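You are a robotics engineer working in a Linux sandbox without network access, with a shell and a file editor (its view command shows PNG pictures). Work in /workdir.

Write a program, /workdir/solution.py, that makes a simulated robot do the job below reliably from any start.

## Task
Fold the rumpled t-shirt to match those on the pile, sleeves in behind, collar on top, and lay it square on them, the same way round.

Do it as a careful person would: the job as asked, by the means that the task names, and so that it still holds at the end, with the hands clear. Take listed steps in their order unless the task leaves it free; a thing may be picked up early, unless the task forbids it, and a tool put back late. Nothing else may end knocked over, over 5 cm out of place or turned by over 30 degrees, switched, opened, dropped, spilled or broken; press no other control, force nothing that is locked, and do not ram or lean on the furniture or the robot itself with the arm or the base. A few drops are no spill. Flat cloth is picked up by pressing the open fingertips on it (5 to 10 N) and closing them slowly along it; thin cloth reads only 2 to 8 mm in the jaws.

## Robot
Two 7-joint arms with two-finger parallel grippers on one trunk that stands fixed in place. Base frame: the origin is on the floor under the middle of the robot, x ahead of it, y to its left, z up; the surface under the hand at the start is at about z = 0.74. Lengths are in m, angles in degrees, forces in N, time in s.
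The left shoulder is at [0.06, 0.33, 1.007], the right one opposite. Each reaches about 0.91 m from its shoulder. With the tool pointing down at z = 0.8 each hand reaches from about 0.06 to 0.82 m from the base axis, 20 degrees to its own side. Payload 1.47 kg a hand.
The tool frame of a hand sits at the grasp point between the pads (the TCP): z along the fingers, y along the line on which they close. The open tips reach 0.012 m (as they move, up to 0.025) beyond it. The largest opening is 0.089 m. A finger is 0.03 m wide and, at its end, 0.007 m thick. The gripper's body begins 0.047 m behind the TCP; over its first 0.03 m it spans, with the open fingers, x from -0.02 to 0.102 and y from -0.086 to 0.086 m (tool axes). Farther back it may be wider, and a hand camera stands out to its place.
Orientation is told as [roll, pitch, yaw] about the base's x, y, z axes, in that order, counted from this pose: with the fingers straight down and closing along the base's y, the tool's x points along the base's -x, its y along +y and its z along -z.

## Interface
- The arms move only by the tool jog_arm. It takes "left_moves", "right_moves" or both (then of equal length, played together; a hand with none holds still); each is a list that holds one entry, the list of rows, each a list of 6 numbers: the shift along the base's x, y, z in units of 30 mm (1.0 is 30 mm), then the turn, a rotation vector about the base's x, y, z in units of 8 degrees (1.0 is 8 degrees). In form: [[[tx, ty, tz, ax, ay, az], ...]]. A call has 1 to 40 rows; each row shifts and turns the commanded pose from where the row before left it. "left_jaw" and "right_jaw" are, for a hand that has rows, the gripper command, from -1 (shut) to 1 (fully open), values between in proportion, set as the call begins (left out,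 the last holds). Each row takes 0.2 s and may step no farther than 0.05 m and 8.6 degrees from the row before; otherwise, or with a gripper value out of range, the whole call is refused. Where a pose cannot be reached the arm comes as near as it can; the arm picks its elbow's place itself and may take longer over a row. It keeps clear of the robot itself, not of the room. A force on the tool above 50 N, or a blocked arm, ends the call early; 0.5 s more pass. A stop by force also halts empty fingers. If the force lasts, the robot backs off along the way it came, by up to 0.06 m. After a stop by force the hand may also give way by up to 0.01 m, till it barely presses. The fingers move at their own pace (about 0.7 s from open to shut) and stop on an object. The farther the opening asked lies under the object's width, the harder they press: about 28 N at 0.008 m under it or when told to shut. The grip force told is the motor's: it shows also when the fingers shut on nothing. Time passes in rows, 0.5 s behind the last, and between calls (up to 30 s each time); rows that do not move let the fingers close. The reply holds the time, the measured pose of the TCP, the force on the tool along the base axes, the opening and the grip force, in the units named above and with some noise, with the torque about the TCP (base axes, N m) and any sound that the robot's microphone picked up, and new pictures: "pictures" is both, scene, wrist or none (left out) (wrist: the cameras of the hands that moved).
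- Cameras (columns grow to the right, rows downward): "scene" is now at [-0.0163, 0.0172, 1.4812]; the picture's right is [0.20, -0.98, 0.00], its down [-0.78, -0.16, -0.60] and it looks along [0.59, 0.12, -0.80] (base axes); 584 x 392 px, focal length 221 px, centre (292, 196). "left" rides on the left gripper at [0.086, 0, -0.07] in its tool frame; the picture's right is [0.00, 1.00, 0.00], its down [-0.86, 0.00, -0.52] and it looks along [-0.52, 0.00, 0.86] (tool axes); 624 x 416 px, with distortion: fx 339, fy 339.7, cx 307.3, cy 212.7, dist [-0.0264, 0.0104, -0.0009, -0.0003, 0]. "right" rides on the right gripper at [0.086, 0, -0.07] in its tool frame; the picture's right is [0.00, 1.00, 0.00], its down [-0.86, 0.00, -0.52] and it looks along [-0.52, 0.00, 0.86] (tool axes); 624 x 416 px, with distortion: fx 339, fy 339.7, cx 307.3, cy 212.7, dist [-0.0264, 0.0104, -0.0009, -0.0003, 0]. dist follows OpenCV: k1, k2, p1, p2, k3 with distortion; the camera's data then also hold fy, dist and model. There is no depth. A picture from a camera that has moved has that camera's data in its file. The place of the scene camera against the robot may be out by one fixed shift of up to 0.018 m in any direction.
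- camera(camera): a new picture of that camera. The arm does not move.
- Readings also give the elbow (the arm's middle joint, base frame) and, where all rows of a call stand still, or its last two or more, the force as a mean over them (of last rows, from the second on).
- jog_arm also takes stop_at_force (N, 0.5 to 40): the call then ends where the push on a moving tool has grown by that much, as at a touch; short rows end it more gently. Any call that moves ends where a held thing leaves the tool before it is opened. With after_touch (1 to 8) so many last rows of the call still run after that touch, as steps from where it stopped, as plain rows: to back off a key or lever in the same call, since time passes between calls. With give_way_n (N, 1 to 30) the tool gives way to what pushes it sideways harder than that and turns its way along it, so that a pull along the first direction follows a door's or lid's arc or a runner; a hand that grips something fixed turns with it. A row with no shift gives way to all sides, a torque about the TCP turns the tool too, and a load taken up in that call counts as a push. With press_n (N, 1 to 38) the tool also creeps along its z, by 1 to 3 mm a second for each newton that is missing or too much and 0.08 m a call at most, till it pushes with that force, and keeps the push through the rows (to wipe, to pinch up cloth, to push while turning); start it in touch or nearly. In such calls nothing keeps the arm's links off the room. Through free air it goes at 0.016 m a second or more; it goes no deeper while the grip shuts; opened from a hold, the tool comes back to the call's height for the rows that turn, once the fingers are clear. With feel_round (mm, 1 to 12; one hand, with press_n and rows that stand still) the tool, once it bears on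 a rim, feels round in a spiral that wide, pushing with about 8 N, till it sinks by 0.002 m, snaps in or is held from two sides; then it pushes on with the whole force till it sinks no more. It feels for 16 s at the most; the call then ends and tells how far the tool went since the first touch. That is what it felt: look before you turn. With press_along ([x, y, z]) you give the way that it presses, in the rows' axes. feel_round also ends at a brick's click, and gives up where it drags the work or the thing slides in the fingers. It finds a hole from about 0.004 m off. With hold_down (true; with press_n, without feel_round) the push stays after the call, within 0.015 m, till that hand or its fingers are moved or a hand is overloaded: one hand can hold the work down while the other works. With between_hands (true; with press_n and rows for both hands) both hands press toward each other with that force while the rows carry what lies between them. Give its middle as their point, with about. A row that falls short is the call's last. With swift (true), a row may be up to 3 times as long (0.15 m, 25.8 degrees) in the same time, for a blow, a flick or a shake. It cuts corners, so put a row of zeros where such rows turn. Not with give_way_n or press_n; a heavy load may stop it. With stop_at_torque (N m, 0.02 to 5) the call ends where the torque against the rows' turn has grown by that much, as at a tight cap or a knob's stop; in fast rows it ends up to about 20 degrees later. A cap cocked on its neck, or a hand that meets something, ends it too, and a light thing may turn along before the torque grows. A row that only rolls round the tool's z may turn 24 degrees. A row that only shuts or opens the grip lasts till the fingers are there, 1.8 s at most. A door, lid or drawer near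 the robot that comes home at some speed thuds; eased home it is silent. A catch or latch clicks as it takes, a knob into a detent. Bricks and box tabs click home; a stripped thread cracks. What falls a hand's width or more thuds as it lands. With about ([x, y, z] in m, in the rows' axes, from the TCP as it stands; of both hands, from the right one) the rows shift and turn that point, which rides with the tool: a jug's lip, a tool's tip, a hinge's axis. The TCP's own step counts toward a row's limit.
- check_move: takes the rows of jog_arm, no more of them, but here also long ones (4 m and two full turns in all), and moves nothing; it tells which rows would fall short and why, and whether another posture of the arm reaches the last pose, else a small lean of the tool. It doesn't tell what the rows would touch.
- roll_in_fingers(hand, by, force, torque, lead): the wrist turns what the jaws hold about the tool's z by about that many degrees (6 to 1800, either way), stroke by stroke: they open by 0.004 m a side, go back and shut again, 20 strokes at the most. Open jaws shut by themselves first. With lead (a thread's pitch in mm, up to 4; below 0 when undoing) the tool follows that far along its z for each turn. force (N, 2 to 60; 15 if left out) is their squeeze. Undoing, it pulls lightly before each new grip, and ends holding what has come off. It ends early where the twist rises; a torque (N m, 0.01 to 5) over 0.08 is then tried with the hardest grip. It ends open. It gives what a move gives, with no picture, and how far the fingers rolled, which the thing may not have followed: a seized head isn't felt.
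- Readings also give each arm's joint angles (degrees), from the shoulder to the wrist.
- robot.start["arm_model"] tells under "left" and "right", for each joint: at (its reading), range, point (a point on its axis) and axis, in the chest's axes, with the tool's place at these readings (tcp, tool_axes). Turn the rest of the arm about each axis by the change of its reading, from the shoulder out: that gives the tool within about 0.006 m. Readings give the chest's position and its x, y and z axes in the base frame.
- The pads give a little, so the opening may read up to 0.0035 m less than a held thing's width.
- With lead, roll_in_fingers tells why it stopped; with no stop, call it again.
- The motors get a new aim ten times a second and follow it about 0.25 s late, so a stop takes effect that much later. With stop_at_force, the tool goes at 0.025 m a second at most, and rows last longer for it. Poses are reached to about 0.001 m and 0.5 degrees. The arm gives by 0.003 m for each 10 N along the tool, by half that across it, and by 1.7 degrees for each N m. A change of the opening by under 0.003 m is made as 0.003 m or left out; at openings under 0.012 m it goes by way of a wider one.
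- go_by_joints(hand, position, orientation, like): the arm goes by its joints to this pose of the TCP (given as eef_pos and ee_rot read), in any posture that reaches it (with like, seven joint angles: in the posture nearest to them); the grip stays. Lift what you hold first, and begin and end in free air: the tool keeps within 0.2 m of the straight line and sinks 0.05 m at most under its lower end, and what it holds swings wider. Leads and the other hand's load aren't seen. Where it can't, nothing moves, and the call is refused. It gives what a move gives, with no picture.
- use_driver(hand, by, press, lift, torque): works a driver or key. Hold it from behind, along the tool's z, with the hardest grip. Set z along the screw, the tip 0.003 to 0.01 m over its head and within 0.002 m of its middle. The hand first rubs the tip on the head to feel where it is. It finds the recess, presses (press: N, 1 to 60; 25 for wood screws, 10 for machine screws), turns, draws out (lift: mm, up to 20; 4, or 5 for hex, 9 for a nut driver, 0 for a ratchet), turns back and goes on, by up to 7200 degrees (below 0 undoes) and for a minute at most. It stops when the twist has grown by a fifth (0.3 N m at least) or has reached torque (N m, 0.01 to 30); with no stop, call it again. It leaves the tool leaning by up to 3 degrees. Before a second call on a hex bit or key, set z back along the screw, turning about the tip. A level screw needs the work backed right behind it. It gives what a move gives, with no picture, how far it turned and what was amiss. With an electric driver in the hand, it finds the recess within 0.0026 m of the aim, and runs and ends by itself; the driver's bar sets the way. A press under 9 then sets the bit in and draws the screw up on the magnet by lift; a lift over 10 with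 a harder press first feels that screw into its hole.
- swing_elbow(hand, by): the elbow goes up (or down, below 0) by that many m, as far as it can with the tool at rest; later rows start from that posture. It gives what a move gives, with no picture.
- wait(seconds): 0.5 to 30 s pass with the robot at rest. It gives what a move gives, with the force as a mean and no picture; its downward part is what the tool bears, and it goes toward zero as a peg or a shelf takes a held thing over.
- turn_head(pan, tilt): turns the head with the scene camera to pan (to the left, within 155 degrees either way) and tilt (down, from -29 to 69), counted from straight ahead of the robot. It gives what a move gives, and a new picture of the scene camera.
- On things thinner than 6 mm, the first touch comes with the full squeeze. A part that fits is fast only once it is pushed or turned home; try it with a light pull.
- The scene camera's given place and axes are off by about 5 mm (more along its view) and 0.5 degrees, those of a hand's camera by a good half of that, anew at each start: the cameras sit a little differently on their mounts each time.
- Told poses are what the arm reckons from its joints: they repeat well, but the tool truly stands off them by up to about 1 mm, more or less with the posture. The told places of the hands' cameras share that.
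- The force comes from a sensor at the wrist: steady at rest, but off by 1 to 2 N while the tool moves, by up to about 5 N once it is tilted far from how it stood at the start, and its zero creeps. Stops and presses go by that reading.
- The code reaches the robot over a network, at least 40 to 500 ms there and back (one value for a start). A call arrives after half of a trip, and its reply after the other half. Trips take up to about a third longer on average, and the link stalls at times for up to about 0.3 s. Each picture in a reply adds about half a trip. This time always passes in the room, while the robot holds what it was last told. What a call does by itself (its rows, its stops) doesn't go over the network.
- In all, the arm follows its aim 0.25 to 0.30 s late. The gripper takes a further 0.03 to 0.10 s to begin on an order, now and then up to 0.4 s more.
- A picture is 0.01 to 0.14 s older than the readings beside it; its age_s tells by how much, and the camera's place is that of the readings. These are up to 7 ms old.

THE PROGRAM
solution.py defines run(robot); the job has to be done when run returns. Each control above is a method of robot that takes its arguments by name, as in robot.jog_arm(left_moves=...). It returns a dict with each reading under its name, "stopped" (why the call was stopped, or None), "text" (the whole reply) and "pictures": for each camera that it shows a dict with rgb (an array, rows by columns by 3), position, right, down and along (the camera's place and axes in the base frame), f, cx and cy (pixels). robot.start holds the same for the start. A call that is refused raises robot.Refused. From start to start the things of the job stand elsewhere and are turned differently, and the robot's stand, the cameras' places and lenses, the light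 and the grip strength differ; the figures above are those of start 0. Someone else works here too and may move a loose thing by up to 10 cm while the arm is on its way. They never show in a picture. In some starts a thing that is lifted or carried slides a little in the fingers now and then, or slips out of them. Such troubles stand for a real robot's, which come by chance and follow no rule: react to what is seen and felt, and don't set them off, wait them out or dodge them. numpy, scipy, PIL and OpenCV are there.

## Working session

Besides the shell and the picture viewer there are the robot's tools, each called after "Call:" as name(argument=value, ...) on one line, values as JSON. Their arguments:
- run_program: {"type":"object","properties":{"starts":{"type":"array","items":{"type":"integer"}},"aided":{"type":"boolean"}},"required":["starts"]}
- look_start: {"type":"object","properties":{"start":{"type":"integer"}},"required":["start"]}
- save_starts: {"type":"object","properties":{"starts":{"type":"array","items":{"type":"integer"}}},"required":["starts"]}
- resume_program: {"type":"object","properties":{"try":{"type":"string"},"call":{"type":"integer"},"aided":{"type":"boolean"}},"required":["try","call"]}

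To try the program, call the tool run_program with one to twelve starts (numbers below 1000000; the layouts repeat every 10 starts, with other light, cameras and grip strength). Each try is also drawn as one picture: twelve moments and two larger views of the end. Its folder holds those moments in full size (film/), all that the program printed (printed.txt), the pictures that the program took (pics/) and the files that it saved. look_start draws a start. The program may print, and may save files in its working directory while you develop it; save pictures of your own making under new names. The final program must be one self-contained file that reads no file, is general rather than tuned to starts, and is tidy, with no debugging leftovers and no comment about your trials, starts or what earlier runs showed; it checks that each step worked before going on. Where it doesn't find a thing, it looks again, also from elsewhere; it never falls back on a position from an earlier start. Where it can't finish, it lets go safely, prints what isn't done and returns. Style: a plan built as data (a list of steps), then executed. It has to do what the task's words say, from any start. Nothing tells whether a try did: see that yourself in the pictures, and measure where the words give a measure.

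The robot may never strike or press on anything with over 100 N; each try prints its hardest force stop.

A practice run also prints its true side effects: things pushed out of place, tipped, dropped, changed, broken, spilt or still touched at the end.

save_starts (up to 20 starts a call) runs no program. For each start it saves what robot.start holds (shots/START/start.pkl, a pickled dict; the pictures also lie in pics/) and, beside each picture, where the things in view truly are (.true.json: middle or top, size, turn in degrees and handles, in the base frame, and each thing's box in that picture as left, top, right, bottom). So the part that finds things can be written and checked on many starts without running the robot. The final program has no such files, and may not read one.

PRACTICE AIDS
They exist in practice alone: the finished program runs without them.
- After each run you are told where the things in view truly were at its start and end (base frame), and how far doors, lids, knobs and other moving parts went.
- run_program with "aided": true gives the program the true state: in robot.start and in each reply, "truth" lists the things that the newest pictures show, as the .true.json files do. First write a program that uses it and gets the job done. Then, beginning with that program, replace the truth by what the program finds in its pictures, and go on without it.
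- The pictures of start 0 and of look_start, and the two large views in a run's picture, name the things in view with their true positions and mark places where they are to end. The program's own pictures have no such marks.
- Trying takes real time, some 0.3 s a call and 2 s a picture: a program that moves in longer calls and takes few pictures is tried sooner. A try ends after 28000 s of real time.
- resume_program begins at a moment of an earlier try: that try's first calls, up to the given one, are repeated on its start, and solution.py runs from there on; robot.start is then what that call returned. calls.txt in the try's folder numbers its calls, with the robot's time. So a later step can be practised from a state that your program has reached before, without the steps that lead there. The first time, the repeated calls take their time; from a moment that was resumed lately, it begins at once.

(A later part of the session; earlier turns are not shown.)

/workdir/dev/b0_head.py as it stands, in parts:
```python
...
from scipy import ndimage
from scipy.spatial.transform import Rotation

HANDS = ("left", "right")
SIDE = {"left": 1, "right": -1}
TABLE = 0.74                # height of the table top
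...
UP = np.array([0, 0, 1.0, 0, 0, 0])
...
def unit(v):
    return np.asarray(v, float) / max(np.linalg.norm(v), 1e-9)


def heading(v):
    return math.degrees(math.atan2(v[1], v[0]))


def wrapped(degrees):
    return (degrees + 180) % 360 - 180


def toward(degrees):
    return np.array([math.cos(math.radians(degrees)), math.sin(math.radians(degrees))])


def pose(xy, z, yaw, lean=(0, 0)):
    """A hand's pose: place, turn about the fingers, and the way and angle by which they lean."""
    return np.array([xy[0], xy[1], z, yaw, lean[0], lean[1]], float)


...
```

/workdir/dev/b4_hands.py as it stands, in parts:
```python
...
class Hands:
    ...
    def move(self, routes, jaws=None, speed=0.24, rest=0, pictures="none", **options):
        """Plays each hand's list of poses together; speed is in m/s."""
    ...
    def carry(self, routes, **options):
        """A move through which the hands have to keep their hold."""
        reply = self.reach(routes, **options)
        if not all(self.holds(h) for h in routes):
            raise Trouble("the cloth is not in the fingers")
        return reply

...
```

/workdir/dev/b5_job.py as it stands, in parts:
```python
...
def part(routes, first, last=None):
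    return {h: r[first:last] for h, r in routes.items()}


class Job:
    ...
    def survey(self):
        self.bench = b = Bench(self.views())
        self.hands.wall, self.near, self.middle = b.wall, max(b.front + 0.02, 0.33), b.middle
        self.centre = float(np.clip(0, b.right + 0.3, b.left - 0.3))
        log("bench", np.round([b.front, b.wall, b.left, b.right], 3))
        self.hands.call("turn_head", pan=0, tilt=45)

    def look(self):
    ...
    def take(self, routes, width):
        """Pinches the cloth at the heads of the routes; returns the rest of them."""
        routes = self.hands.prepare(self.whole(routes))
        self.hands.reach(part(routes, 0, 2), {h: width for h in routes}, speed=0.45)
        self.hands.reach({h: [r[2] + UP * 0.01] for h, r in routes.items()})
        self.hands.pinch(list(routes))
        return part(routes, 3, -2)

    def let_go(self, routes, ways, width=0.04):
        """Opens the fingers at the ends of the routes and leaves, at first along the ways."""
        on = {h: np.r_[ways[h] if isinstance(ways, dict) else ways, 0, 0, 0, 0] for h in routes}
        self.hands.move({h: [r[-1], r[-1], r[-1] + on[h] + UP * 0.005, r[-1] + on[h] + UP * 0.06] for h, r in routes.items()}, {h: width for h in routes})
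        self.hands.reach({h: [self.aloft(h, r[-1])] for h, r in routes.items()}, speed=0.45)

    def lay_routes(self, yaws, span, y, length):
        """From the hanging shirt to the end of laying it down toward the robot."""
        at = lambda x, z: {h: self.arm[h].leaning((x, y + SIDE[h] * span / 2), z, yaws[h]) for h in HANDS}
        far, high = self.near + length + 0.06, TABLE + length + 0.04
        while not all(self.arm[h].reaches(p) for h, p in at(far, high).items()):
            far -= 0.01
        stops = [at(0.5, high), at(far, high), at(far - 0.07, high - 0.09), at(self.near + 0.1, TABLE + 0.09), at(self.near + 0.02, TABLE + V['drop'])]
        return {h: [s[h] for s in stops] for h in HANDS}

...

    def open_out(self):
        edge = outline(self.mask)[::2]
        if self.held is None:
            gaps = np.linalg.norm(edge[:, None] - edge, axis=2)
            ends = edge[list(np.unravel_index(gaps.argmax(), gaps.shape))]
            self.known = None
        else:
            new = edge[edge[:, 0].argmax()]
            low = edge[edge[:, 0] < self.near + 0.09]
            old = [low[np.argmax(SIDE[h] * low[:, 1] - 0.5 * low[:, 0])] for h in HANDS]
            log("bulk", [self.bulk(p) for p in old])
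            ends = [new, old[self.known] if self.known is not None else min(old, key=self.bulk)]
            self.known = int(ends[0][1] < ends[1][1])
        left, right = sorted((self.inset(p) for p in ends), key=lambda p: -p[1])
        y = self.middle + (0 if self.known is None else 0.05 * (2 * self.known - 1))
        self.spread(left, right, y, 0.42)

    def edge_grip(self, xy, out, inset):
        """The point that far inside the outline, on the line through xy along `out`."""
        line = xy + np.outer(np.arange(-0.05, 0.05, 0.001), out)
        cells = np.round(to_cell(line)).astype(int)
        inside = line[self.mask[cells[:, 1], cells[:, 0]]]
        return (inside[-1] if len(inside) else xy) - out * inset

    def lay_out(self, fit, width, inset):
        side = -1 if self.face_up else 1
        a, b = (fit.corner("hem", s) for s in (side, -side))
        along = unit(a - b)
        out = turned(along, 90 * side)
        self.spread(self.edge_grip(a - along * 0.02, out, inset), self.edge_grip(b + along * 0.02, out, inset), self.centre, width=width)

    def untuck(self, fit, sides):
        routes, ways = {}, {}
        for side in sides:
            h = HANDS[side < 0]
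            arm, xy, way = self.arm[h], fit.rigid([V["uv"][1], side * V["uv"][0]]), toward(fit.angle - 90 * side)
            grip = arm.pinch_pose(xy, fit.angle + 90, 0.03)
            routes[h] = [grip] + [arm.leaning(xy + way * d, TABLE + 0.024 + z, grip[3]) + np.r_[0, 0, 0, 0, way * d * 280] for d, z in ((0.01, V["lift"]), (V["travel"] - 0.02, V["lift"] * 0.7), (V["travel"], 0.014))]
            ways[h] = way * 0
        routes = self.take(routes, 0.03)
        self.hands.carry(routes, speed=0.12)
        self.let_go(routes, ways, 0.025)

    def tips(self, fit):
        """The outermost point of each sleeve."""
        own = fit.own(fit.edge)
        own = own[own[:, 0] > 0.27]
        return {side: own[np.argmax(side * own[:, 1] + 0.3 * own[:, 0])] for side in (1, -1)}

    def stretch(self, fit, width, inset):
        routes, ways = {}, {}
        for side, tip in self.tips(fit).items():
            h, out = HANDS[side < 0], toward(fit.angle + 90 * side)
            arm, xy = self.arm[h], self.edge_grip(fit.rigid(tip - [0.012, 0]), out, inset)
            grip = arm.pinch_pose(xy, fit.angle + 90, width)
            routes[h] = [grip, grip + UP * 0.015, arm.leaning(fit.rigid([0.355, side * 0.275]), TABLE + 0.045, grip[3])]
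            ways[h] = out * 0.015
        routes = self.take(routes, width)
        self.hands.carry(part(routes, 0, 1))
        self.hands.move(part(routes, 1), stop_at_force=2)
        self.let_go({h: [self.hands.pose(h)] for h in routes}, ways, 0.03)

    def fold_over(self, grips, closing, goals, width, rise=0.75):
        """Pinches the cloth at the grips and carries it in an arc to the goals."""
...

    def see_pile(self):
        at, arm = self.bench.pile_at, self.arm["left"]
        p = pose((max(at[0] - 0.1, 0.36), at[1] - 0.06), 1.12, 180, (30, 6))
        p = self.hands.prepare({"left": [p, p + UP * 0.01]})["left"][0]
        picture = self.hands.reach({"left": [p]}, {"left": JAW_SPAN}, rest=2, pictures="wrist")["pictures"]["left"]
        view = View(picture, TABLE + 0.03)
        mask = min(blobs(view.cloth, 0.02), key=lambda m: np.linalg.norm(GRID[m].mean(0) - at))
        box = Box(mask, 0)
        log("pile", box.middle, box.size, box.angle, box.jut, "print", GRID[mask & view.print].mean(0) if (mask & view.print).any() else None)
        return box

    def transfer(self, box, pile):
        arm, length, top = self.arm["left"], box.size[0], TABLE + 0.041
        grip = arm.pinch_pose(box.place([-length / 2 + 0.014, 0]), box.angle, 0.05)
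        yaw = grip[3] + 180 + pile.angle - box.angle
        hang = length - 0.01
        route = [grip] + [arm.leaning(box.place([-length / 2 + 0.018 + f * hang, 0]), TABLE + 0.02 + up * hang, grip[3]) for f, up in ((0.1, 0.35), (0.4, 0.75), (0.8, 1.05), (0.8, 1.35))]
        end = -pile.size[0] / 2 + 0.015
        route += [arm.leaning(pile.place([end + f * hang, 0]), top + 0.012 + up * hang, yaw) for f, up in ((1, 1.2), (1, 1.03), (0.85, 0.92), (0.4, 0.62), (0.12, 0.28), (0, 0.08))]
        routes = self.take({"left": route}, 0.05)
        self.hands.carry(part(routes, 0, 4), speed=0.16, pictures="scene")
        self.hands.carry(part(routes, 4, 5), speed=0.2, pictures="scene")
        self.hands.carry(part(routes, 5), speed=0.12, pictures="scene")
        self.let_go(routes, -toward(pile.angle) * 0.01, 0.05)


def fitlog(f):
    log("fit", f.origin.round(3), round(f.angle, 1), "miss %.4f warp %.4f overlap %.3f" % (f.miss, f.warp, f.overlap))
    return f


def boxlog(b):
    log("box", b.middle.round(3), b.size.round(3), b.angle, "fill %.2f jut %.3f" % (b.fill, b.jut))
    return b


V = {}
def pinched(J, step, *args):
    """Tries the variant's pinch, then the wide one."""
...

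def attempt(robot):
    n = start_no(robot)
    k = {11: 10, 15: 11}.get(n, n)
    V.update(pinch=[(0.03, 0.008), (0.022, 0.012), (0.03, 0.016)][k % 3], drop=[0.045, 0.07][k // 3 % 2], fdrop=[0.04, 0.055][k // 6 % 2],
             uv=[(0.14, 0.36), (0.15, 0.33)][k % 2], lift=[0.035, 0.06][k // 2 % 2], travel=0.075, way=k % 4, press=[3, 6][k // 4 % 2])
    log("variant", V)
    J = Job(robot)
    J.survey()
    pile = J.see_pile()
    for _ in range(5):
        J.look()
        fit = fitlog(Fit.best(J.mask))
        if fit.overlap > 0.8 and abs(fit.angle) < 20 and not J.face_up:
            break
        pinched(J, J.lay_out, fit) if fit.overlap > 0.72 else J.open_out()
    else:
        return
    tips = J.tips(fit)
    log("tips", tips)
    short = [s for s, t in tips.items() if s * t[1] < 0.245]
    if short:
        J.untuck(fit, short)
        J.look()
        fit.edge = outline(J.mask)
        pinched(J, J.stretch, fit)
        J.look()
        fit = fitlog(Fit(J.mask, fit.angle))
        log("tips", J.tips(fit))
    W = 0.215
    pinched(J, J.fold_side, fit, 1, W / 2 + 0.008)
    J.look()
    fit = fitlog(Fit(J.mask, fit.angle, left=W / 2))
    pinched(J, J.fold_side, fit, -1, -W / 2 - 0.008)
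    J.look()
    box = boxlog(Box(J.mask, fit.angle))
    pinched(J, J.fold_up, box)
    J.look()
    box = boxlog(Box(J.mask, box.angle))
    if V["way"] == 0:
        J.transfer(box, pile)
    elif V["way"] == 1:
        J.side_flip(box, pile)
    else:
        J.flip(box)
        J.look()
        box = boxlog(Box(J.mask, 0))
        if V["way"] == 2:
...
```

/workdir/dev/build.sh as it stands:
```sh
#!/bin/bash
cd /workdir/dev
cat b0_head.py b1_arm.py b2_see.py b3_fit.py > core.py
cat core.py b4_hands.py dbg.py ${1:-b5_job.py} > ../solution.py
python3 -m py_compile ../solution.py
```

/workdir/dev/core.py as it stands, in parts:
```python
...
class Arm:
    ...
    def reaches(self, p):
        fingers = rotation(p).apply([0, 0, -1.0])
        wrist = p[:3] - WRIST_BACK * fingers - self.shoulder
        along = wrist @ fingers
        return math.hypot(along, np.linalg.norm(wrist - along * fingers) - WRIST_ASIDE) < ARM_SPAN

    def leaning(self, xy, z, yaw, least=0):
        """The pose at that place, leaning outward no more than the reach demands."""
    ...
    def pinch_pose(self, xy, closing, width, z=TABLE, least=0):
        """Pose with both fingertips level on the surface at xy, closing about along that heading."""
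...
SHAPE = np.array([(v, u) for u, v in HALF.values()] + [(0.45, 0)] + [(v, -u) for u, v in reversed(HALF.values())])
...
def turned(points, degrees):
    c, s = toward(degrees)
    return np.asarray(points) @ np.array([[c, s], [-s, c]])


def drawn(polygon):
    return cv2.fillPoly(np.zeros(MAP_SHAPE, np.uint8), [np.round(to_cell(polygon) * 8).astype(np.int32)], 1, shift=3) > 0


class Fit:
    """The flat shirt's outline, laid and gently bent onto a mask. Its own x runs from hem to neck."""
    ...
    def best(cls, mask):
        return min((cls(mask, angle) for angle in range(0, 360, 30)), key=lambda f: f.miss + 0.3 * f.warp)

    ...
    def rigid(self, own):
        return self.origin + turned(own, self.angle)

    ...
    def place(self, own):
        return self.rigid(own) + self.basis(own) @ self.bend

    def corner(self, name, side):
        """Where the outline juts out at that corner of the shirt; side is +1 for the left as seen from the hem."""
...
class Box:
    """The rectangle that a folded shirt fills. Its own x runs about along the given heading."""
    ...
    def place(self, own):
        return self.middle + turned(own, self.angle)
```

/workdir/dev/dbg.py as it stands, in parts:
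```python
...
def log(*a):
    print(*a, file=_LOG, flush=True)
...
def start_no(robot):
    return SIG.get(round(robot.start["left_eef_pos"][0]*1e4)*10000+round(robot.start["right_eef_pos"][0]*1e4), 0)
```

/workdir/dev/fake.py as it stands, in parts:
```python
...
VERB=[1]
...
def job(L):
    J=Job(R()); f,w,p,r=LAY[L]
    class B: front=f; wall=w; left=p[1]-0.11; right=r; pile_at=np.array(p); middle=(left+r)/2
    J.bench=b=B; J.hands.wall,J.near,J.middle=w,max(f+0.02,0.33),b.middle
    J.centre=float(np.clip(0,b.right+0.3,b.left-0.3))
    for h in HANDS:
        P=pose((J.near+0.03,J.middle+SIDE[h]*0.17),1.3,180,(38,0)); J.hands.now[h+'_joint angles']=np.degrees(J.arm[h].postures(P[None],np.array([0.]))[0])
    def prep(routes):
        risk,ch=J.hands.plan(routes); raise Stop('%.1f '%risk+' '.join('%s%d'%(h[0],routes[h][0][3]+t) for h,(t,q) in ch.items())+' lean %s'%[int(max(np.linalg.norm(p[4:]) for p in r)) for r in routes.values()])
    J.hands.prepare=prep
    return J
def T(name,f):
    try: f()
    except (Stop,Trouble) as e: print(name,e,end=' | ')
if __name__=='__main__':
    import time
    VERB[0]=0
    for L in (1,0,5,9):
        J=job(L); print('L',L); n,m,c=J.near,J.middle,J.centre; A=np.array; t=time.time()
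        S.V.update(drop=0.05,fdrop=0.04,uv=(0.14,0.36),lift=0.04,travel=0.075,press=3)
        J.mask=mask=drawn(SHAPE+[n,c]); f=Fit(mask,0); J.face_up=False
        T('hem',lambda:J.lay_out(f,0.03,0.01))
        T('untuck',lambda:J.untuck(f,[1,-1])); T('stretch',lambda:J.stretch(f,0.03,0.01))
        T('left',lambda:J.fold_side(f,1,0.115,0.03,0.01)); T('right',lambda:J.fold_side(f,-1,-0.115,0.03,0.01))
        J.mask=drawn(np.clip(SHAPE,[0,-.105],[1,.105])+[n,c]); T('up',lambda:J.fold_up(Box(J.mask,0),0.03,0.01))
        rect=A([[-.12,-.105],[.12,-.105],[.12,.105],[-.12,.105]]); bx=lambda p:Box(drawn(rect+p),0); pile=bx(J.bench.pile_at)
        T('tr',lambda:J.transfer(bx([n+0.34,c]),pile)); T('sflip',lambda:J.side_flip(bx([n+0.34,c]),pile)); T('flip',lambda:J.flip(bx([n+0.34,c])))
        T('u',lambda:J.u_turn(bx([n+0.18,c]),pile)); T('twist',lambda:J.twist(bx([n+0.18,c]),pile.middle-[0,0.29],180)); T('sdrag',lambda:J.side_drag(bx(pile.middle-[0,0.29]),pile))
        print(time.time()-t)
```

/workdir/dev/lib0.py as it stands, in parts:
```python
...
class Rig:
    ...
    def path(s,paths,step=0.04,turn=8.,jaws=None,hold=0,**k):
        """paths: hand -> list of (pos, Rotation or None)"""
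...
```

View /tmp/m.png

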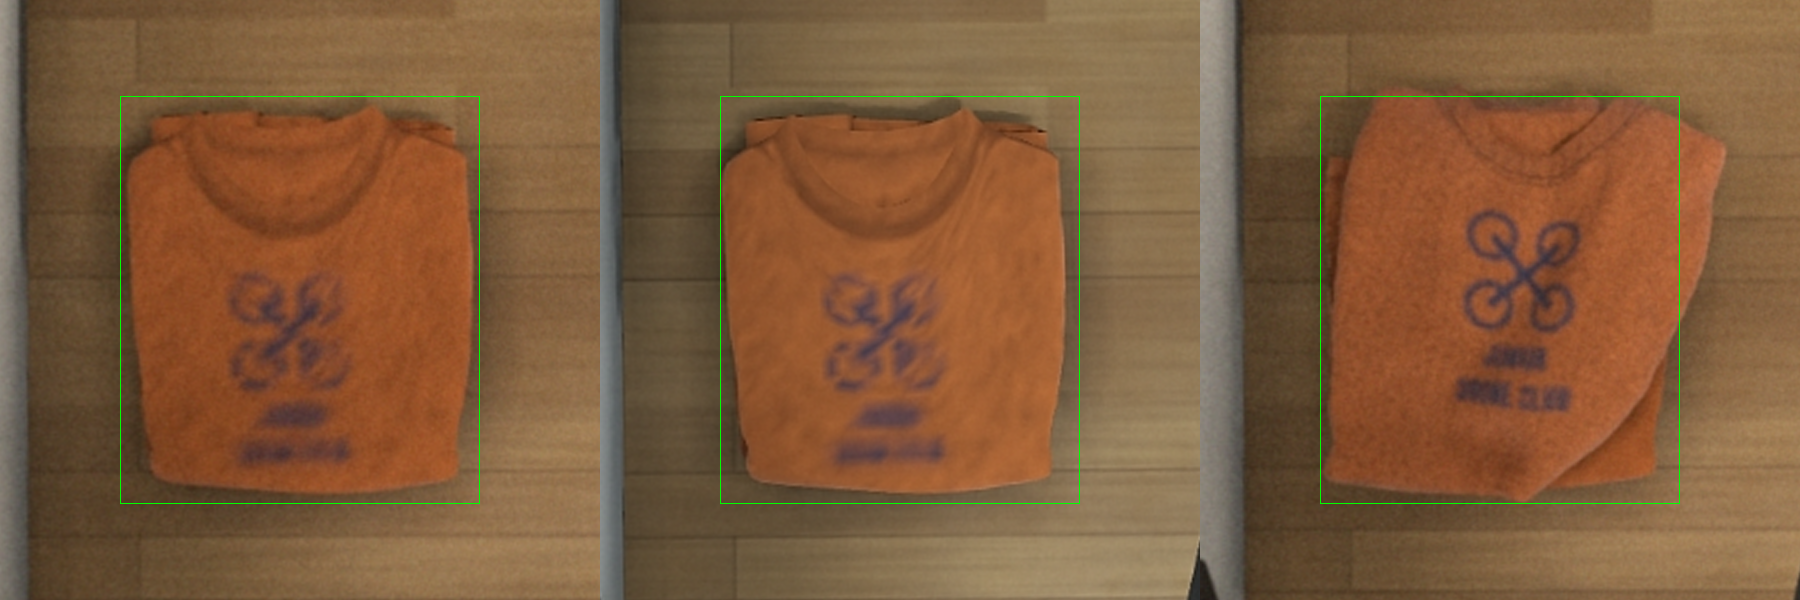

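```bash
cd /workdir/dev && cp b5_job.py old_b5_008.py && python3 - <<'E'
s=open('b5_job.py').read()
a=s.index("    def lay_routes"); b=s.index("    def open_out")
s=s[:a]+'''    def lay_routes(self, yaws, span, y, length, away=False):
        """From the hanging shirt to the end of laying it down, toward the robot or away from it."""
        at = lambda x, z: {h: self.arm[h].leaning((x, y + SIDE[h] * span / 2), z, yaws[h]) for h in HANDS}
        far, high = self.near + length + 0.06, TABLE + length + 0.04
        if away:
            x = self.edge
            stops = [at(0.45, high), at(x - V["back"], high + 0.02), at(x + 0.01, high - 0.09), at(x + length - 0.1, TABLE + 0.09), at(x + length - 0.02, TABLE + 0.04)]
        else:
            while not all(self.arm[h].reaches(p) for h, p in at(far, high).items()):
                far -= 0.01
            stops = [at(0.5, high), at(far, high), at(far - 0.07, high - 0.09), at(self.near + 0.1, TABLE + 0.09), at(self.near + 0.02, TABLE + 0.045)]
        return {h: [s[h] for s in stops] for h in HANDS}

    def spread_routes(self, left, right, span, y, length, width, away):
        line = heading(left - right)
        grips = {h: self.arm[h].pinch_pose(xy, line + 90, width) for h, xy in zip(HANDS, (left, right))}
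        lay = self.lay_routes({h: p[3] + wrapped(90 - line) for h, p in grips.items()}, span, y, length, away)
        return {h: [p, self.arm[h].leaning(p[:2], TABLE + 0.14, p[3]), *lay[h]] for h, p in grips.items()}

    def spread(self, left, right, y, length=0.46, width=0.045, away=False, tip=None):
        """Holds the shirt up by two points, draws them taut and lays it down."""
        span = np.linalg.norm(left - right)
        routes = self.take(self.spread_routes(left, right, span, y, length, width, away), width)
        self.hands.carry(part(routes, 0, 2), speed=0.4)
        self.hands.move({h: [self.arm[h].leaning((r[1][0], y + SIDE[h] * 0.33), r[1][2], r[1][3])] for h, r in routes.items()}, stop_at_force=3)
        span = np.linalg.norm(self.hands.pose("left")[:3] - self.hands.pose("right")[:3]) - 0.012
        log("span", span)
        routes = self.lay_routes({h: r[1][3] for h, r in routes.items()}, span, y, length, away)
        if away:
            self.hands.carry({h: [r[0] + UP * 0.04] for h, r in routes.items()}, pictures="scene")
            if V["shake"]:
                d = {1: UP * 0.06, 2: np.array([0.05, 0, 0, 0, 0, 0])}[V["shake"]]
                self.hands.carry({h: [r[0] + UP * 0.04 + d * k for k in (1, -1, 1, -1, 1, -1, 0)] for h, r in routes.items()}, speed=0.6, rest=6, pictures="scene")
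            routes = part(routes, 1)
        if tip is not None and V["untwist"]:
            r = routes[HANDS[tip]]
            r[-1] = r[-1] + [-0.05, -0.035 * SIDE[HANDS[tip]], 0, 0, 0, 0]
        self.hands.carry(routes)
        self.let_go(routes, (0.012 if away else -0.02, 0), 0.05)
        self.held = [r[-1][:2] for r in routes.values()]

'''+s[b:]
s=s.replace("self.spread(left, right, y, 0.42)","self.spread(left, right, y, 0.42, tip=None if self.known is None else 1 - self.known)")
s=s.replace("side = -1 if self.face_up else 1\n","side = 1 if self.face_up else -1\n").replace("self.centre, width=width)","self.centre, width=width, away=True)")
s=s.replace("        self.centre = float(","        self.edge = max(b.front + 0.005, 0.3)\n        self.centre = float(")
a=s.index("    def untuck"); b=s.index("    def tips"); s=s[:a]+s[b:]
a=s.index("    def stretch"); b=s.index("    def see_pile")
s=s[:a]+'''    def fold_over(self, grips, closing, goals, width, rise=0.75, least=0.01):
        """Pinches the cloth at the grips and carries it in an arc to the goals."""
        routes = {}
        for h, xy in grips.items():
            arm, grip, way = self.arm[h], self.arm[h].pinch_pose(xy, closing, width), goals[h] - xy
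            arc = [(0.08, 0.4), (0.28, 0.85), (0.5, 1), (0.72, 0.85), (0.92, 0.4), (1, 0)]
            routes[h] = [grip] + [arm.leaning(xy + way * f, TABLE + 0.04 + up * max(rise * np.linalg.norm(way) / 2 - 0.015, least), grip[3]) for f, up in arc]
        routes = self.take(routes, width)
        self.hands.carry(routes, speed=0.16)
        self.let_go(routes, unit(way) * 0.015)

    def fold_side(self, fit, side, crease, width, inset):
        own, other = HANDS[::-side]
        out, tip = toward(fit.angle + 90 * side), self.tips(fit)[side]
        grips = {other: fit.own(self.edge_grip(fit.rigid(tip - [0.012, 0]), out, inset)),
                 own: fit.own(self.edge_grip(fit.corner("hem", side) + toward(fit.angle) * 0.022, out, inset))}
        log("fold_side", grips, crease)
        self.fold_over({h: fit.rigid(p) for h, p in grips.items()}, fit.angle + 90,
                       {h: fit.rigid([p[0], 2 * crease - p[1]]) for h, p in grips.items()}, width, least=0.01 if abs(tip[1]) > 0.235 else 0.05)

    def tuck(self, fit, side, tip, width, inset):
        out = toward(fit.angle + 90 * side)
        hand = HANDS[int(out[1] < 0)]
        grip = self.edge_grip(fit.rigid(tip), out, inset)
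        self.fold_over({hand: grip}, fit.angle + 90, {hand: grip - out * (abs(tip[1]) + 0.01)}, width, rise=0.5)

    def fold_collar(self, box, width, inset):
        half = box.size / 2
        grips = {h: self.edge_grip(box.place([-half[0] + 0.02, SIDE[h] * (half[1] - 0.018)]), -toward(box.angle), inset + 0.006) for h in HANDS}
        self.fold_over(grips, box.angle, {h: box.place([half[0] - 0.045, SIDE[h] * (half[1] - 0.016)]) for h in HANDS}, width + 0.012, V["rise"])

    def tow(self, box, pile, ray):
        arm, out = self.arm["left"], toward(box.angle + ray)
        edge = box.edge[np.argmax((box.edge - box.middle) @ out - 3 * np.abs((box.edge - box.middle) @ turned(out, 90)))]
        start = edge - out * (0.014 + 0.006 * (ray > 128))
        grip, arm_length = arm.pinch_pose(start, box.angle + ray, 0.045), np.linalg.norm(start - box.middle)
        back = 0.009 / arm_length
        ways = out, toward(pile.angle + ray)
        ends = box.middle - ways[0] * back, pile.middle - ways[1] * back
        t, size = np.linspace(0, 1, 17)[:, None], np.linalg.norm(ends[1] - ends[0])
        curve = CubicHermiteSpline([0, 1], ends, np.array(ways) * size)
        route = [grip]
        for rear, way in zip(curve(t[:, 0]), curve(t[:, 0], 1)):
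            xy = rear + unit(way) * (back + arm_length)
            gap = np.max(np.abs(pile.own(xy)) - pile.size / 2)
            z = np.interp(gap, [0.02, 0.1], [V["high"], 0.05])
            lean = np.interp(self.hands.wall - xy[1], [0.09, 0.25], [22, 0])
            p = arm.leaning(xy, TABLE + z, grip[3] + wrapped(heading(way) - heading(out)))
            route.append(p + [0, 0, 0, 0, 0, lean])
        route[-1][2] = TABLE + 0.08
        log("tow", np.round(route, 3).tolist())
        routes = self.take({"left": route}, 0.045)
        self.hands.carry(part(routes, 0, 10), speed=0.12, pictures="scene")
        self.hands.carry(part(routes, 10), speed=0.1, pictures="scene")
        self.let_go(routes, (0, 0), 0.035)

'''+s[b:]
a=s.index("    def transfer"); b=s.index("def fitlog"); s=s[:a]+"\n"+s[b:]
a=s.index("def attempt"); b=s.index("def run")
s=s[:a]+'''def attempt(robot):
    n = start_no(robot)
    k = {11: 10, 15: 11}.get(n, n)
    V.update(pinch=(0.03, 0.008), shake=k % 3, untwist=k // 3 % 2, back=[0.06, 0.02][k // 6], rise=[0.55, 0.8][k % 2], ray=[139, 120, 0][k // 2 % 3], high=[0.095, 0.125][(k + k // 6) % 2])
    log("variant", V)
    J = Job(robot)
    J.survey()
    pile = J.see_pile()
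    for _ in range(5):
        J.look()
        fit = fitlog(Fit.best(J.mask))
        if fit.overlap > 0.78 and abs(wrapped(fit.angle - 180)) < 20 and not J.face_up:
            break
        pinched(J, J.lay_out, fit) if fit.overlap > 0.72 else J.open_out()
    else:
        return
    log("tips", J.tips(fit))
    W = 0.21
    for side, limits in ((-1, dict(right=-W / 2)), (1, dict(left=W / 2, right=-W / 2))):
        pinched(J, J.fold_side, fit, side, side * (W / 2 + 0.008))
        J.look()
        fit = fitlog(Fit(J.mask, fit.angle, **limits))
        own = fit.own(fit.edge)
        own = own[own[:, 0] > 0.2]
        tip = own[np.argmax(side * own[:, 1])]
        log("jut", tip)
        if side * tip[1] > W / 2 + 0.02:
            pinched(J, J.tuck, fit, side, tip)
            J.look()
            fit = fitlog(Fit(J.mask, fit.angle, **limits))
    box = boxlog(Box(J.mask, wrapped(fit.angle - 180)))
    pinched(J, J.fold_collar, box)
    J.look()
    box = boxlog(Box(J.mask, box.angle))
    J.tow(box, pile, V["ray"] or heading(pile.middle - box.middle))
    J.see_pile()


'''+s[b:]
open('b5_job.py','w').write(s)
h=open('b0_head.py').read()
if 'Hermite' not in h: open('b0_head.py','w').write(h.replace("from scipy.spatial","from scipy.interpolate import CubicHermiteSpline\nfrom scipy.spatial"))
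f=open('fake.py').read()
f=f[:f.index("if __name__")].replace("    J.centre=","    J.edge=max(f+0.005,0.3); J.centre=")+'''if __name__=='__main__':
    import time
    VERB[0]=0
    for L in (1,0,7,2,5,9):
        J=job(L); print('L',L); n,m,c=J.edge,J.middle,J.centre; A=np.array; t=time.time()
        S.V.update(back=0.06,rise=0.7,high=0.1)
        J.mask=drawn(turned(SHAPE,82)+[J.near+0.18,J.middle-0.15]); J.face_up=True
        T('hem',lambda:J.lay_out(Fit(J.mask,82),0.03,0.01))
        J.mask=mask=drawn(-SHAPE+[n+0.46,c]); f=Fit(mask,180); J.face_up=False
        T('rehem',lambda:J.lay_out(f,0.03,0.01))
        T('left',lambda:J.fold_side(f,-1,-0.113,0.03,0.01)); T('right',lambda:J.fold_side(f,1,0.113,0.03,0.01))
        J.mask=drawn(-np.clip(SHAPE,[0,-.105],[1,.105])+[n+0.46,c]); T('up',lambda:J.fold_collar(Box(J.mask,0),0.03,0.01))
        rect=A([[-.118,-.105],[.118,-.105],[.118,.105],[-.118,.105]]); bx=lambda p:Box(drawn(rect+p),0); pile=bx(J.bench.pile_at)
        for ray in (139,120,105): T('tow',lambda:J.tow(bx([n+0.34,c]),pile,ray))
        print(round(time.time()-t))
'''
open('fake.py','w').write(f)
E
./build.sh && python3 fake.py
```

```text
L 1
hem 0.0 l171 r171 lean [24, 33] | rehem 0.0 l130 r230 lean [40, 45] | left 5.4 l180 r190 lean [35, 27] | right 6.2 l180 r180 lean [0, 48] | up 0.0 l270 r90 lean [18, 33] | tow 1.7 l229 lean [22] | tow 0.5 l210 lean [21] | tow 0.8 l195 lean [21] | 1
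L 0
hem 0.0 l171 r171 lean [12, 12] | rehem 0.0 l110 r250 lean [30, 29] | left 4.3 l180 r180 lean [0, 18] | right 4.7 l180 r180 lean [0, 18] | up 0.0 l270 r90 lean [12, 12] | tow 0.3 l49 lean [22] | tow 0.5 l210 lean [21] | tow 0.8 l195 lean [21] | 1
L 7
hem 0.0 l171 r171 lean [0, 6] | rehem 0.0 l270 r270 lean [3, 30] | left 3.6 l180 r180 lean [20, 2] | right 0.6 l180 r180 lean [0, 15] | up 0.0 l270 r90 lean [0, 6] | tow 1.7 l229 lean [22] | tow 0.5 l210 lean [21] | tow 0.8 l195 lean [21] | 1
L 2
hem 0.0 l171 r171 lean [0, 0] | rehem 0.0 l90 r270 lean [10, 10] | left 3.9 l180 r180 lean [0, 6] | right 4.0 l180 r180 lean [0, 6] | up 0.0 l270 r90 lean [0, 0] | tow 0.0 l49 lean [21] | tow 0.5 l210 lean [21] | tow 0.8 l195 lean [21] | 1
L 5
hem 0.0 l171 r171 lean [6, 0] | rehem 0.0 l90 r90 lean [25, 5] | left 2.9 l180 r180 lean [0, 12] | right 4.4 l180 r180 lean [15, 3] | up 0.0 l270 r90 lean [6, 0] | tow 0.5 l49 lean [22] | tow 0.5 l210 lean [21] | tow 0.8 l195 lean [21] | 1
L 9
hem 0.0 l171 r171 lean [3, 0] | rehem 0.0 l90 r90 lean [25, 3] | left 2.3 l180 r180 lean [0, 12] | right 3.8 l180 r180 lean [10, 3] | up 0.0 l270 r90 lean [3, 0] | tow 0.6 l49 lean [21] | tow 0.5 l210 lean [21] | tow 0.8 l195 lean [21] | 1
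```

```bash
cd /workdir/dev && python3 - <<'E'
s=open('b5_job.py').read()
a=s.index("    def fold_over"); b=s.index("    def fold_collar")
s=s[:a]+'''    def fold_over(self, grips, goals, width, rise=0.75, least=0.01):
        """Pinches the cloth with the grips (place, closing heading, least lean) and carries it in an arc to the goals."""
        routes = {}
        for h, (xy, closing, lean) in grips.items():
            arm, grip, way = self.arm[h], self.arm[h].pinch_pose(xy, closing, width, least=lean), goals[h] - xy
            arc = [(0.08, 0.4), (0.28, 0.85), (0.5, 1), (0.72, 0.85), (0.92, 0.4), (1, 0)]
            routes[h] = [grip] + [arm.leaning(xy + way * f, TABLE + 0.04 + up * max(rise * np.linalg.norm(way) / 2 - 0.015, least), grip[3], lean) for f, up in arc]
        routes = self.take(routes, width)
        self.hands.carry(routes, speed=0.16)
        self.let_go(routes, unit(way) * 0.015)

    def fold_side(self, fit, side, crease, width, inset):
        own, other = HANDS[::-side]
        out, tip = toward(fit.angle + 90 * side), self.tips(fit)[side]
        slant = fit.angle + V["slant"] * side
        grips = {other: (self.edge_grip(fit.rigid(tip - [0.004, 0]), toward(slant), inset + 0.004), slant, V["lean"]),
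                 own: (self.edge_grip(fit.corner("hem", side) + toward(fit.angle) * 0.022, out, inset), heading(out), 0)}
        log("fold_side", grips, crease)
        self.fold_over(grips, {h: fit.rigid(fit.own(g[0]) * [1, -1] + [0, 2 * crease]) for h, g in grips.items()}, width, least=0.01 if abs(tip[1]) > 0.235 else 0.05)

    def tuck(self, fit, side, tip, width, inset):
        out = toward(fit.angle + 90 * side)
        hand = HANDS[int(out[1] < 0)]
        grip = self.edge_grip(fit.rigid(tip), out, inset)
        self.fold_over({hand: (grip, heading(out), 0)}, {hand: grip - out * (abs(tip[1]) + 0.01)}, width, rise=0.5)

'''+s[b:]
s=s.replace("grips = {h: self.edge_grip(box.place([-half[0] + 0.02, SIDE[h] * (half[1] - 0.018)]), -toward(box.angle), inset + 0.006) for h in HANDS}","grips = {h: (self.edge_grip(box.place([-half[0] + 0.02, SIDE[h] * (half[1] - 0.018)]), -toward(box.angle), inset + 0.006), box.angle, 0) for h in HANDS}")
s=s.replace("self.fold_over(grips, box.angle, {h: box.place([half[0] - 0.045","self.fold_over(grips, {h: box.place([half[0] - 0.045")
s=s.replace("V.update(pinch=(0.03, 0.008),","V.update(pinch=(0.03, 0.008), slant=50, lean=30,")
open('b5_job.py','w').write(s)
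E
./build.sh && cat > /tmp/f2.py <<'E'
import sys; sys.path.insert(0,'/workdir/dev')
from fake import *
VERB[0]=0
for slant,lean in ((50,20),(50,30),(50,40),(30,30),(30,40)):
  print('\n',slant,lean)
  for L in (1,0,7,9):
    J=job(L); n,m,c=J.edge,J.middle,J.centre; S.V.update(slant=slant,lean=lean)
    J.mask=mask=drawn(-SHAPE+[n+0.46,c]); f=Fit(mask,180); J.face_up=False
    T('left',lambda:J.fold_side(f,-1,-0.113,0.03,0.01)); T('right',lambda:J.fold_side(f,1,0.113,0.03,0.01)); print()
E
python3 /tmp/f2.py
```

```text
 50 20
left 4.7 l180 r220 lean [25, 27] | right 3.9 l140 r180 lean [20, 48] | 
left 0.7 l180 r220 lean [20, 18] | right 0.8 l140 r180 lean [20, 18] | 
left 0.0 l180 r220 lean [20, 2] | right 0.0 l140 r180 lean [20, 15] | 
left 0.0 l180 r220 lean [20, 12] | right 0.0 l140 r180 lean [20, 3] | 

 50 30
left 2.2 l180 r400 lean [30, 27] | right 3.0 l140 r180 lean [30, 48] | 
left 0.0 l180 r220 lean [30, 18] | right 0.2 l140 r180 lean [30, 18] | 
left 0.0 l180 r220 lean [30, 2] | right 0.0 l140 r180 lean [30, 15] | 
left 0.0 l180 r220 lean [30, 12] | right 13.9 l140 r180 lean [30, 3] | 

 50 40
left 1.9 l180 r400 lean [40, 27] | right 8.3 l320 r180 lean [40, 48] | 
left 4.3 l180 r220 lean [40, 18] | right 2.9 l140 r180 lean [40, 18] | 
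left 2.4 l180 r220 lean [40, 2] | right 6.7 l140 r180 lean [40, 15] | 
left 5.7 l180 r220 lean [40, 12] | right 27.6 l140 r180 lean [40, 3] | 

 30 30
left 2.7 l180 r60 lean [30, 27] | right 2.1 l300 r180 lean [30, 48] | 
left 0.8 l180 r240 lean [30, 18] | right 6.3 l300 r180 lean [30, 18] | 
left 0.0 l180 r240 lean [30, 2] | right 0.0 l120 r180 lean [30, 15] | 
left 0.0 l180 r240 lean [30, 12] | right 0.0 l120 r180 lean [30, 3] | 

 30 40
left 3.0 l180 r60 lean [40, 27] | right 6.0 l300 r180 lean [40, 48] | 
left 2.3 l180 r240 lean [40, 18] | right 9.6 l300 r180 lean [40, 18] | 
left 0.0 l180 r240 lean [40, 2] | right 0.0 l120 r180 lean [40, 15] | 
left 5.4 l180 r240 lean [40, 12] | right 5.7 l120 r180 lean [40, 3] | 
```

```bash
cd /workdir/dev && sed -i 's/slant=50, lean=30,/slant=50, lean=25,/' b5_job.py && ./build.sh && sed -i 's/((50,20),(50,30),(50,40),(30,30),(30,40))/((50,25),)/; s/(1,0,7,9)/(1,0,7,2,3,5,6,9)/' /tmp/f2.py && python3 /tmp/f2.py
```

```text
 50 25
left 3.5 l180 r220 lean [25, 27] | right 3.5 l140 r180 lean [25, 48] | 
left 0.2 l180 r220 lean [25, 18] | right 0.2 l140 r180 lean [25, 18] | 
left 0.0 l180 r220 lean [25, 2] | right 0.0 l140 r180 lean [25, 15] | 
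left 4.1 l180 r220 lean [25, 6] | right 0.0 l140 r180 lean [25, 6] | 
left 0.0 l180 r220 lean [25, 6] | right 0.0 l140 r180 lean [25, 6] | 
left 0.0 l180 r220 lean [25, 12] | right 0.0 l140 r180 lean [25, 3] | 
left 1.6 l180 r220 lean [25, 12] | right 0.2 l140 r180 lean [25, 27] | 
left 0.0 l180 r220 lean [25, 12] | right 0.0 l140 r180 lean [25, 3] | 
```

Call:
run_program(starts=[0,1,2,3,4,5,6,7,8,9,11,15], aided=true)

```text
start 0: the program ran to its end; ended at 285 s after 99 calls; force stops 0; side effects: none; picture: runs/009_start0/film.png
truly, at the start (base frame, m): rumpled orange t-shirt middle [0.573, 0.05, 0.766], its own corners (two of the hem, then the upper outer ends) [[0.518, 0.026, 0.746], [0.544, 0.074, 0.742], [0.583, 0.017, 0.741], [0.57, 0.196, 0.747]], the middle of its top edge [0.612, 0.089, 0.742], 20% lying open; red plug middle [0.598, -0.35, 0.746], turned -90.0 degrees
truly, at the end (base frame, m): rumpled orange t-shirt middle [0.553, 0.536, 0.793], its own corners (two of the hem, then the upper outer ends) [[0.67, 0.595, 0.782], [0.678, 0.506, 0.792], [0.558, 0.576, 0.79], [0.579, 0.489, 0.801]], the middle of its top edge [0.66, 0.545, 0.787], 27% lying open; folded orange t-shirt middle [0.548, 0.52, 0.771], turned -82.0 degrees; folded orange t-shirt middle [0.563, 0.514, 0.75], turned -91.0 degrees

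start 1: the program ran to its end; ended at 123 s after 47 calls; force stops 0; side effects: club tee is still touched; picture: runs/009_start1/film.png
truly, at the start (base frame, m): rumpled orange t-shirt middle [0.662, 0.251, 0.766], its own corners (two of the hem, then the upper outer ends) [[0.611, 0.22, 0.746], [0.63, 0.27, 0.742], [0.677, 0.22, 0.741], [0.637, 0.395, 0.747]], the middle of its top edge [0.695, 0.295, 0.742], 20% lying open
truly, at the end (base frame, m): rumpled orange t-shirt middle [0.451, 0.097, 1.041], its own corners (two of the hem, then the upper outer ends) [[0.449, 0.246, 1.293], [0.448, -0.091, 1.257], [0.411, -0.07, 0.873], [0.447, 0.263, 0.902]], the middle of its top edge [0.439, 0.135, 0.82], 11% lying open

start 2: the program ran to its end; ended at 136 s after 48 calls; force stops 0; side effects: club tee is still touched; picture: runs/009_start2/film.png
truly, at the start (base frame, m): rumpled orange t-shirt middle [0.518, 0.03, 0.766], its own corners (two of the hem, then the upper outer ends) [[0.46, 0.019, 0.746], [0.494, 0.059, 0.742], [0.521, -0.004, 0.741], [0.545, 0.174, 0.747]], the middle of its top edge [0.565, 0.06, 0.742], 20% lying open; red plug middle [0.498, -0.35, 0.746], turned -90.0 degrees; folded orange t-shirt middle [0.454, 0.507, 0.771], turned -89.0 degrees; folded orange t-shirt middle [0.463, 0.512, 0.75], turned -91.0 degrees
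truly, at the end (base frame, m): rumpled orange t-shirt middle [0.509, 0.003, 1.005], its own corners (two of the hem, then the upper outer ends) [[0.497, 0.174, 1.262], [0.494, -0.18, 1.254], [0.487, -0.157, 0.855], [0.548, 0.144, 0.849]], the middle of its top edge [0.51, 0.01, 0.783], 12% lying open

start 3: the program ran to its end; ended at 220 s after 82 calls; force stops 0; side effects: none; picture: runs/009_start3/film.png
truly, at the start (base frame, m): rumpled orange t-shirt middle [0.525, 0.011, 0.766], its own corners (two of the hem, then the upper outer ends) [[0.471, -0.014, 0.746], [0.495, 0.034, 0.742], [0.536, -0.022, 0.741], [0.517, 0.157, 0.747]], the middle of its top edge [0.563, 0.051, 0.742], 21% lying open; folded orange t-shirt middle [0.454, 0.407, 0.771], turned -89.0 degrees; red plug middle [0.498, -0.45, 0.746], turned -90.0 degrees; folded orange t-shirt middle [0.463, 0.412, 0.75], turned -91.0 degrees
truly, at the end (base frame, m): rumpled orange t-shirt middle [0.497, -0.012, 0.744], its own corners (two of the hem, then the upper outer ends) [[0.753, 0.155, 0.748], [0.75, -0.188, 0.749], [0.341, -0.189, 0.747], [0.363, 0.146, 0.741]], the middle of its top edge [0.278, -0.008, 0.742], 93% lying open; red plug middle [0.498, -0.45, 0.746], turned -90.0 degrees; folded orange t-shirt middle [0.454, 0.407, 0.771], turned -89.0 degrees; folded orange t-shirt middle [0.463, 0.412, 0.75], turned -91.0 degrees

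start 4: the program ran to its end; ended at 117 s after 48 calls; force stops 0; side effects: club tee is still touched; picture: runs/009_start4/film.png
truly, at the start (base frame, m): rumpled orange t-shirt middle [0.633, 0.122, 0.766], its own corners (two of the hem, then the upper outer ends) [[0.581, 0.092, 0.746], [0.601, 0.142, 0.742], [0.647, 0.09, 0.741], [0.613, 0.267, 0.747]], the middle of its top edge [0.667, 0.165, 0.742], 20% lying open; red plug middle [0.598, -0.35, 0.746], turned -90.0 degrees; folded orange t-shirt middle [0.554, 0.507, 0.771], turned -89.0 degrees
truly, at the end (base frame, m): rumpled orange t-shirt middle [0.452, 0.002, 1.044], its own corners (two of the hem, then the upper outer ends) [[0.451, 0.173, 1.299], [0.45, -0.173, 1.28], [0.415, -0.167, 0.893], [0.43, 0.176, 0.89]], the middle of its top edge [0.445, 0.013, 0.824], 9% lying open

start 5: the program ran to its end; ended at 139 s after 50 calls; force stops 0; side effects: club tee is still touched; picture: runs/009_start5/film.png
truly, at the start (base frame, m): rumpled orange t-shirt middle [0.476, -0.044, 0.766], its own corners (two of the hem, then the upper outer ends) [[0.417, -0.043, 0.746], [0.459, -0.011, 0.742], [0.472, -0.079, 0.741], [0.534, 0.09, 0.747]], the middle of its top edge [0.528, -0.025, 0.742], 20% lying open; folded orange t-shirt middle [0.504, 0.357, 0.771], turned -89.0 degrees
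truly, at the end (base frame, m): rumpled orange t-shirt middle [0.483, -0.052, 1.012], its own corners (two of the hem, then the upper outer ends) [[0.473, 0.119, 1.267], [0.499, -0.224, 1.251], [0.466, -0.235, 0.87], [0.445, 0.128, 0.852]], the middle of its top edge [0.47, -0.053, 0.791], 9% lying open

start 6: the program ran to its end; ended at 256 s after 103 calls; force stops 0; side effects: none; picture: runs/009_start6/film.png
truly, at the start (base frame, m): rumpled orange t-shirt middle [0.624, 0.22, 0.766], its own corners (two of the hem, then the upper outer ends) [[0.583, 0.176, 0.746], [0.588, 0.23, 0.742], [0.646, 0.193, 0.741], [0.563, 0.353, 0.747]], the middle of its top edge [0.645, 0.271, 0.742], 20% lying open; folded orange t-shirt middle [0.555, 0.607, 0.771], turned -89.0 degrees; folded orange t-shirt middle [0.563, 0.612, 0.75], turned -91.0 degrees; red plug middle [0.598, -0.25, 0.746], turned -90.0 degrees
truly, at the end (base frame, m): rumpled orange t-shirt middle [0.543, 0.628, 0.794], its own corners (two of the hem, then the upper outer ends) [[0.659, 0.649, 0.799], [0.661, 0.579, 0.789], [0.56, 0.665, 0.79], [0.526, 0.693, 0.8]], the middle of its top edge [0.654, 0.644, 0.8], 25% lying open; folded orange t-shirt middle [0.552, 0.611, 0.771], turned -87.0 degrees; folded orange t-shirt middle [0.563, 0.612, 0.75], turned -91.0 degrees

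start 7: the program ran to its end; ended at 135 s after 50 calls; force stops 0; side effects: club tee is still touched; picture: runs/009_start7/film.png
truly, at the start (base frame, m): rumpled orange t-shirt middle [0.564, 0.233, 0.766], its own corners (two of the hem, then the upper outer ends) [[0.506, 0.22, 0.746], [0.54, 0.261, 0.742], [0.568, 0.198, 0.741], [0.59, 0.376, 0.747]], the middle of its top edge [0.61, 0.263, 0.742], 20% lying open; red plug middle [0.548, -0.25, 0.746], turned -90.0 degrees
truly, at the end (base frame, m): rumpled orange t-shirt middle [0.454, 0.085, 1.04], its own corners (two of the hem, then the upper outer ends) [[0.451, 0.238, 1.309], [0.446, -0.11, 1.259], [0.435, -0.098, 0.873], [0.513, 0.216, 0.906]], the middle of its top edge [0.428, 0.115, 0.817], 11% lying open

start 8: the program ran to its end; ended at 131 s after 50 calls; force stops 0; side effects: club tee is still touched; picture: runs/009_start8/film.png
truly, at the start (base frame, m): rumpled orange t-shirt middle [0.574, 0.21, 0.766], its own corners (two of the hem, then the upper outer ends) [[0.532, 0.168, 0.746], [0.539, 0.222, 0.742], [0.596, 0.183, 0.741], [0.519, 0.345, 0.747]], the middle of its top edge [0.597, 0.26, 0.742], 21% lying open; red plug middle [0.548, -0.25, 0.746], turned -90.0 degrees; folded orange t-shirt middle [0.505, 0.607, 0.771], turned -89.0 degrees; folded orange t-shirt middle [0.513, 0.612, 0.75], turned -91.0 degrees
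truly, at the end (base frame, m): rumpled orange t-shirt middle [0.488, 0.068, 1.02], its own corners (two of the hem, then the upper outer ends) [[0.499, 0.252, 1.263], [0.448, -0.107, 1.263], [0.433, -0.1, 0.871], [0.557, 0.214, 0.863]], the middle of its top edge [0.494, 0.076, 0.799], 11% lying open

start 9: the program ran to its end; ended at 273 s after 103 calls; force stops 0; side effects: none; picture: runs/009_start9/film.png
truly, at the start (base frame, m): rumpled orange t-shirt middle [0.473, -0.092, 0.766], its own corners (two of the hem, then the upper outer ends) [[0.42, -0.121, 0.746], [0.442, -0.071, 0.742], [0.486, -0.125, 0.741], [0.457, 0.053, 0.747]], the middle of its top edge [0.508, -0.051, 0.742], 20% lying open; folded orange t-shirt middle [0.404, 0.357, 0.771], turned -89.0 degrees; red plug middle [0.448, -0.5, 0.746], turned -90.0 degrees; folded orange t-shirt middle [0.413, 0.362, 0.75], turned -91.0 degrees
truly, at the end (base frame, m): rumpled orange t-shirt middle [0.391, 0.348, 0.792], its own corners (two of the hem, then the upper outer ends) [[0.475, 0.355, 0.791], [0.471, 0.27, 0.777], [0.351, 0.243, 0.755], [0.49, 0.386, 0.804]], the middle of its top edge [0.4, 0.327, 0.798], 23% lying open; folded orange t-shirt middle [0.387, 0.384, 0.771], turned -89.0 degrees; folded orange t-shirt middle [0.411, 0.365, 0.75], turned -92.0 degrees

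start 11: the program ran to its end; ended at 110 s after 47 calls; force stops 0; side effects: club tee is still touched; picture: runs/009_start11/film.png
truly, at the start (base frame, m): rumpled orange t-shirt middle [0.662, 0.251, 0.766], its own corners (two of the hem, then the upper outer ends) [[0.611, 0.22, 0.746], [0.63, 0.27, 0.742], [0.677, 0.22, 0.741], [0.637, 0.395, 0.747]], the middle of its top edge [0.695, 0.295, 0.742], 20% lying open; folded orange t-shirt middle [0.604, 0.607, 0.771], turned -89.0 degrees; red plug middle [0.648, -0.25, 0.746], turned -90.0 degrees; folded orange t-shirt middle [0.613, 0.612, 0.75], turned -91.0 degrees
truly, at the end (base frame, m): rumpled orange t-shirt middle [0.453, 0.101, 1.036], its own corners (two of the hem, then the upper outer ends) [[0.451, 0.241, 1.309], [0.44, -0.079, 1.26], [0.438, -0.075, 0.868], [0.464, 0.255, 0.904]], the middle of its top edge [0.425, 0.136, 0.815], 12% lying open

start 15: the program ran to its end; ended at 128 s after 50 calls; force stops 0; side effects: club tee is still touched; picture: runs/009_start15/film.png
truly, at the start (base frame, m): rumpled orange t-shirt middle [0.476, -0.044, 0.766], its own corners (two of the hem, then the upper outer ends) [[0.417, -0.043, 0.746], [0.459, -0.011, 0.742], [0.472, -0.079, 0.741], [0.534, 0.09, 0.747]], the middle of its top edge [0.528, -0.025, 0.742], 20% lying open; folded orange t-shirt middle [0.504, 0.357, 0.771], turned -89.0 degrees
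truly, at the end (base frame, m): rumpled orange t-shirt middle [0.493, -0.03, 1.011], its own corners (two of the hem, then the upper outer ends) [[0.474, 0.132, 1.263], [0.5, -0.224, 1.26], [0.501, -0.23, 0.859], [0.505, 0.112, 0.857]], the middle of its top edge [0.497, -0.013, 0.79], 12% lying open
```

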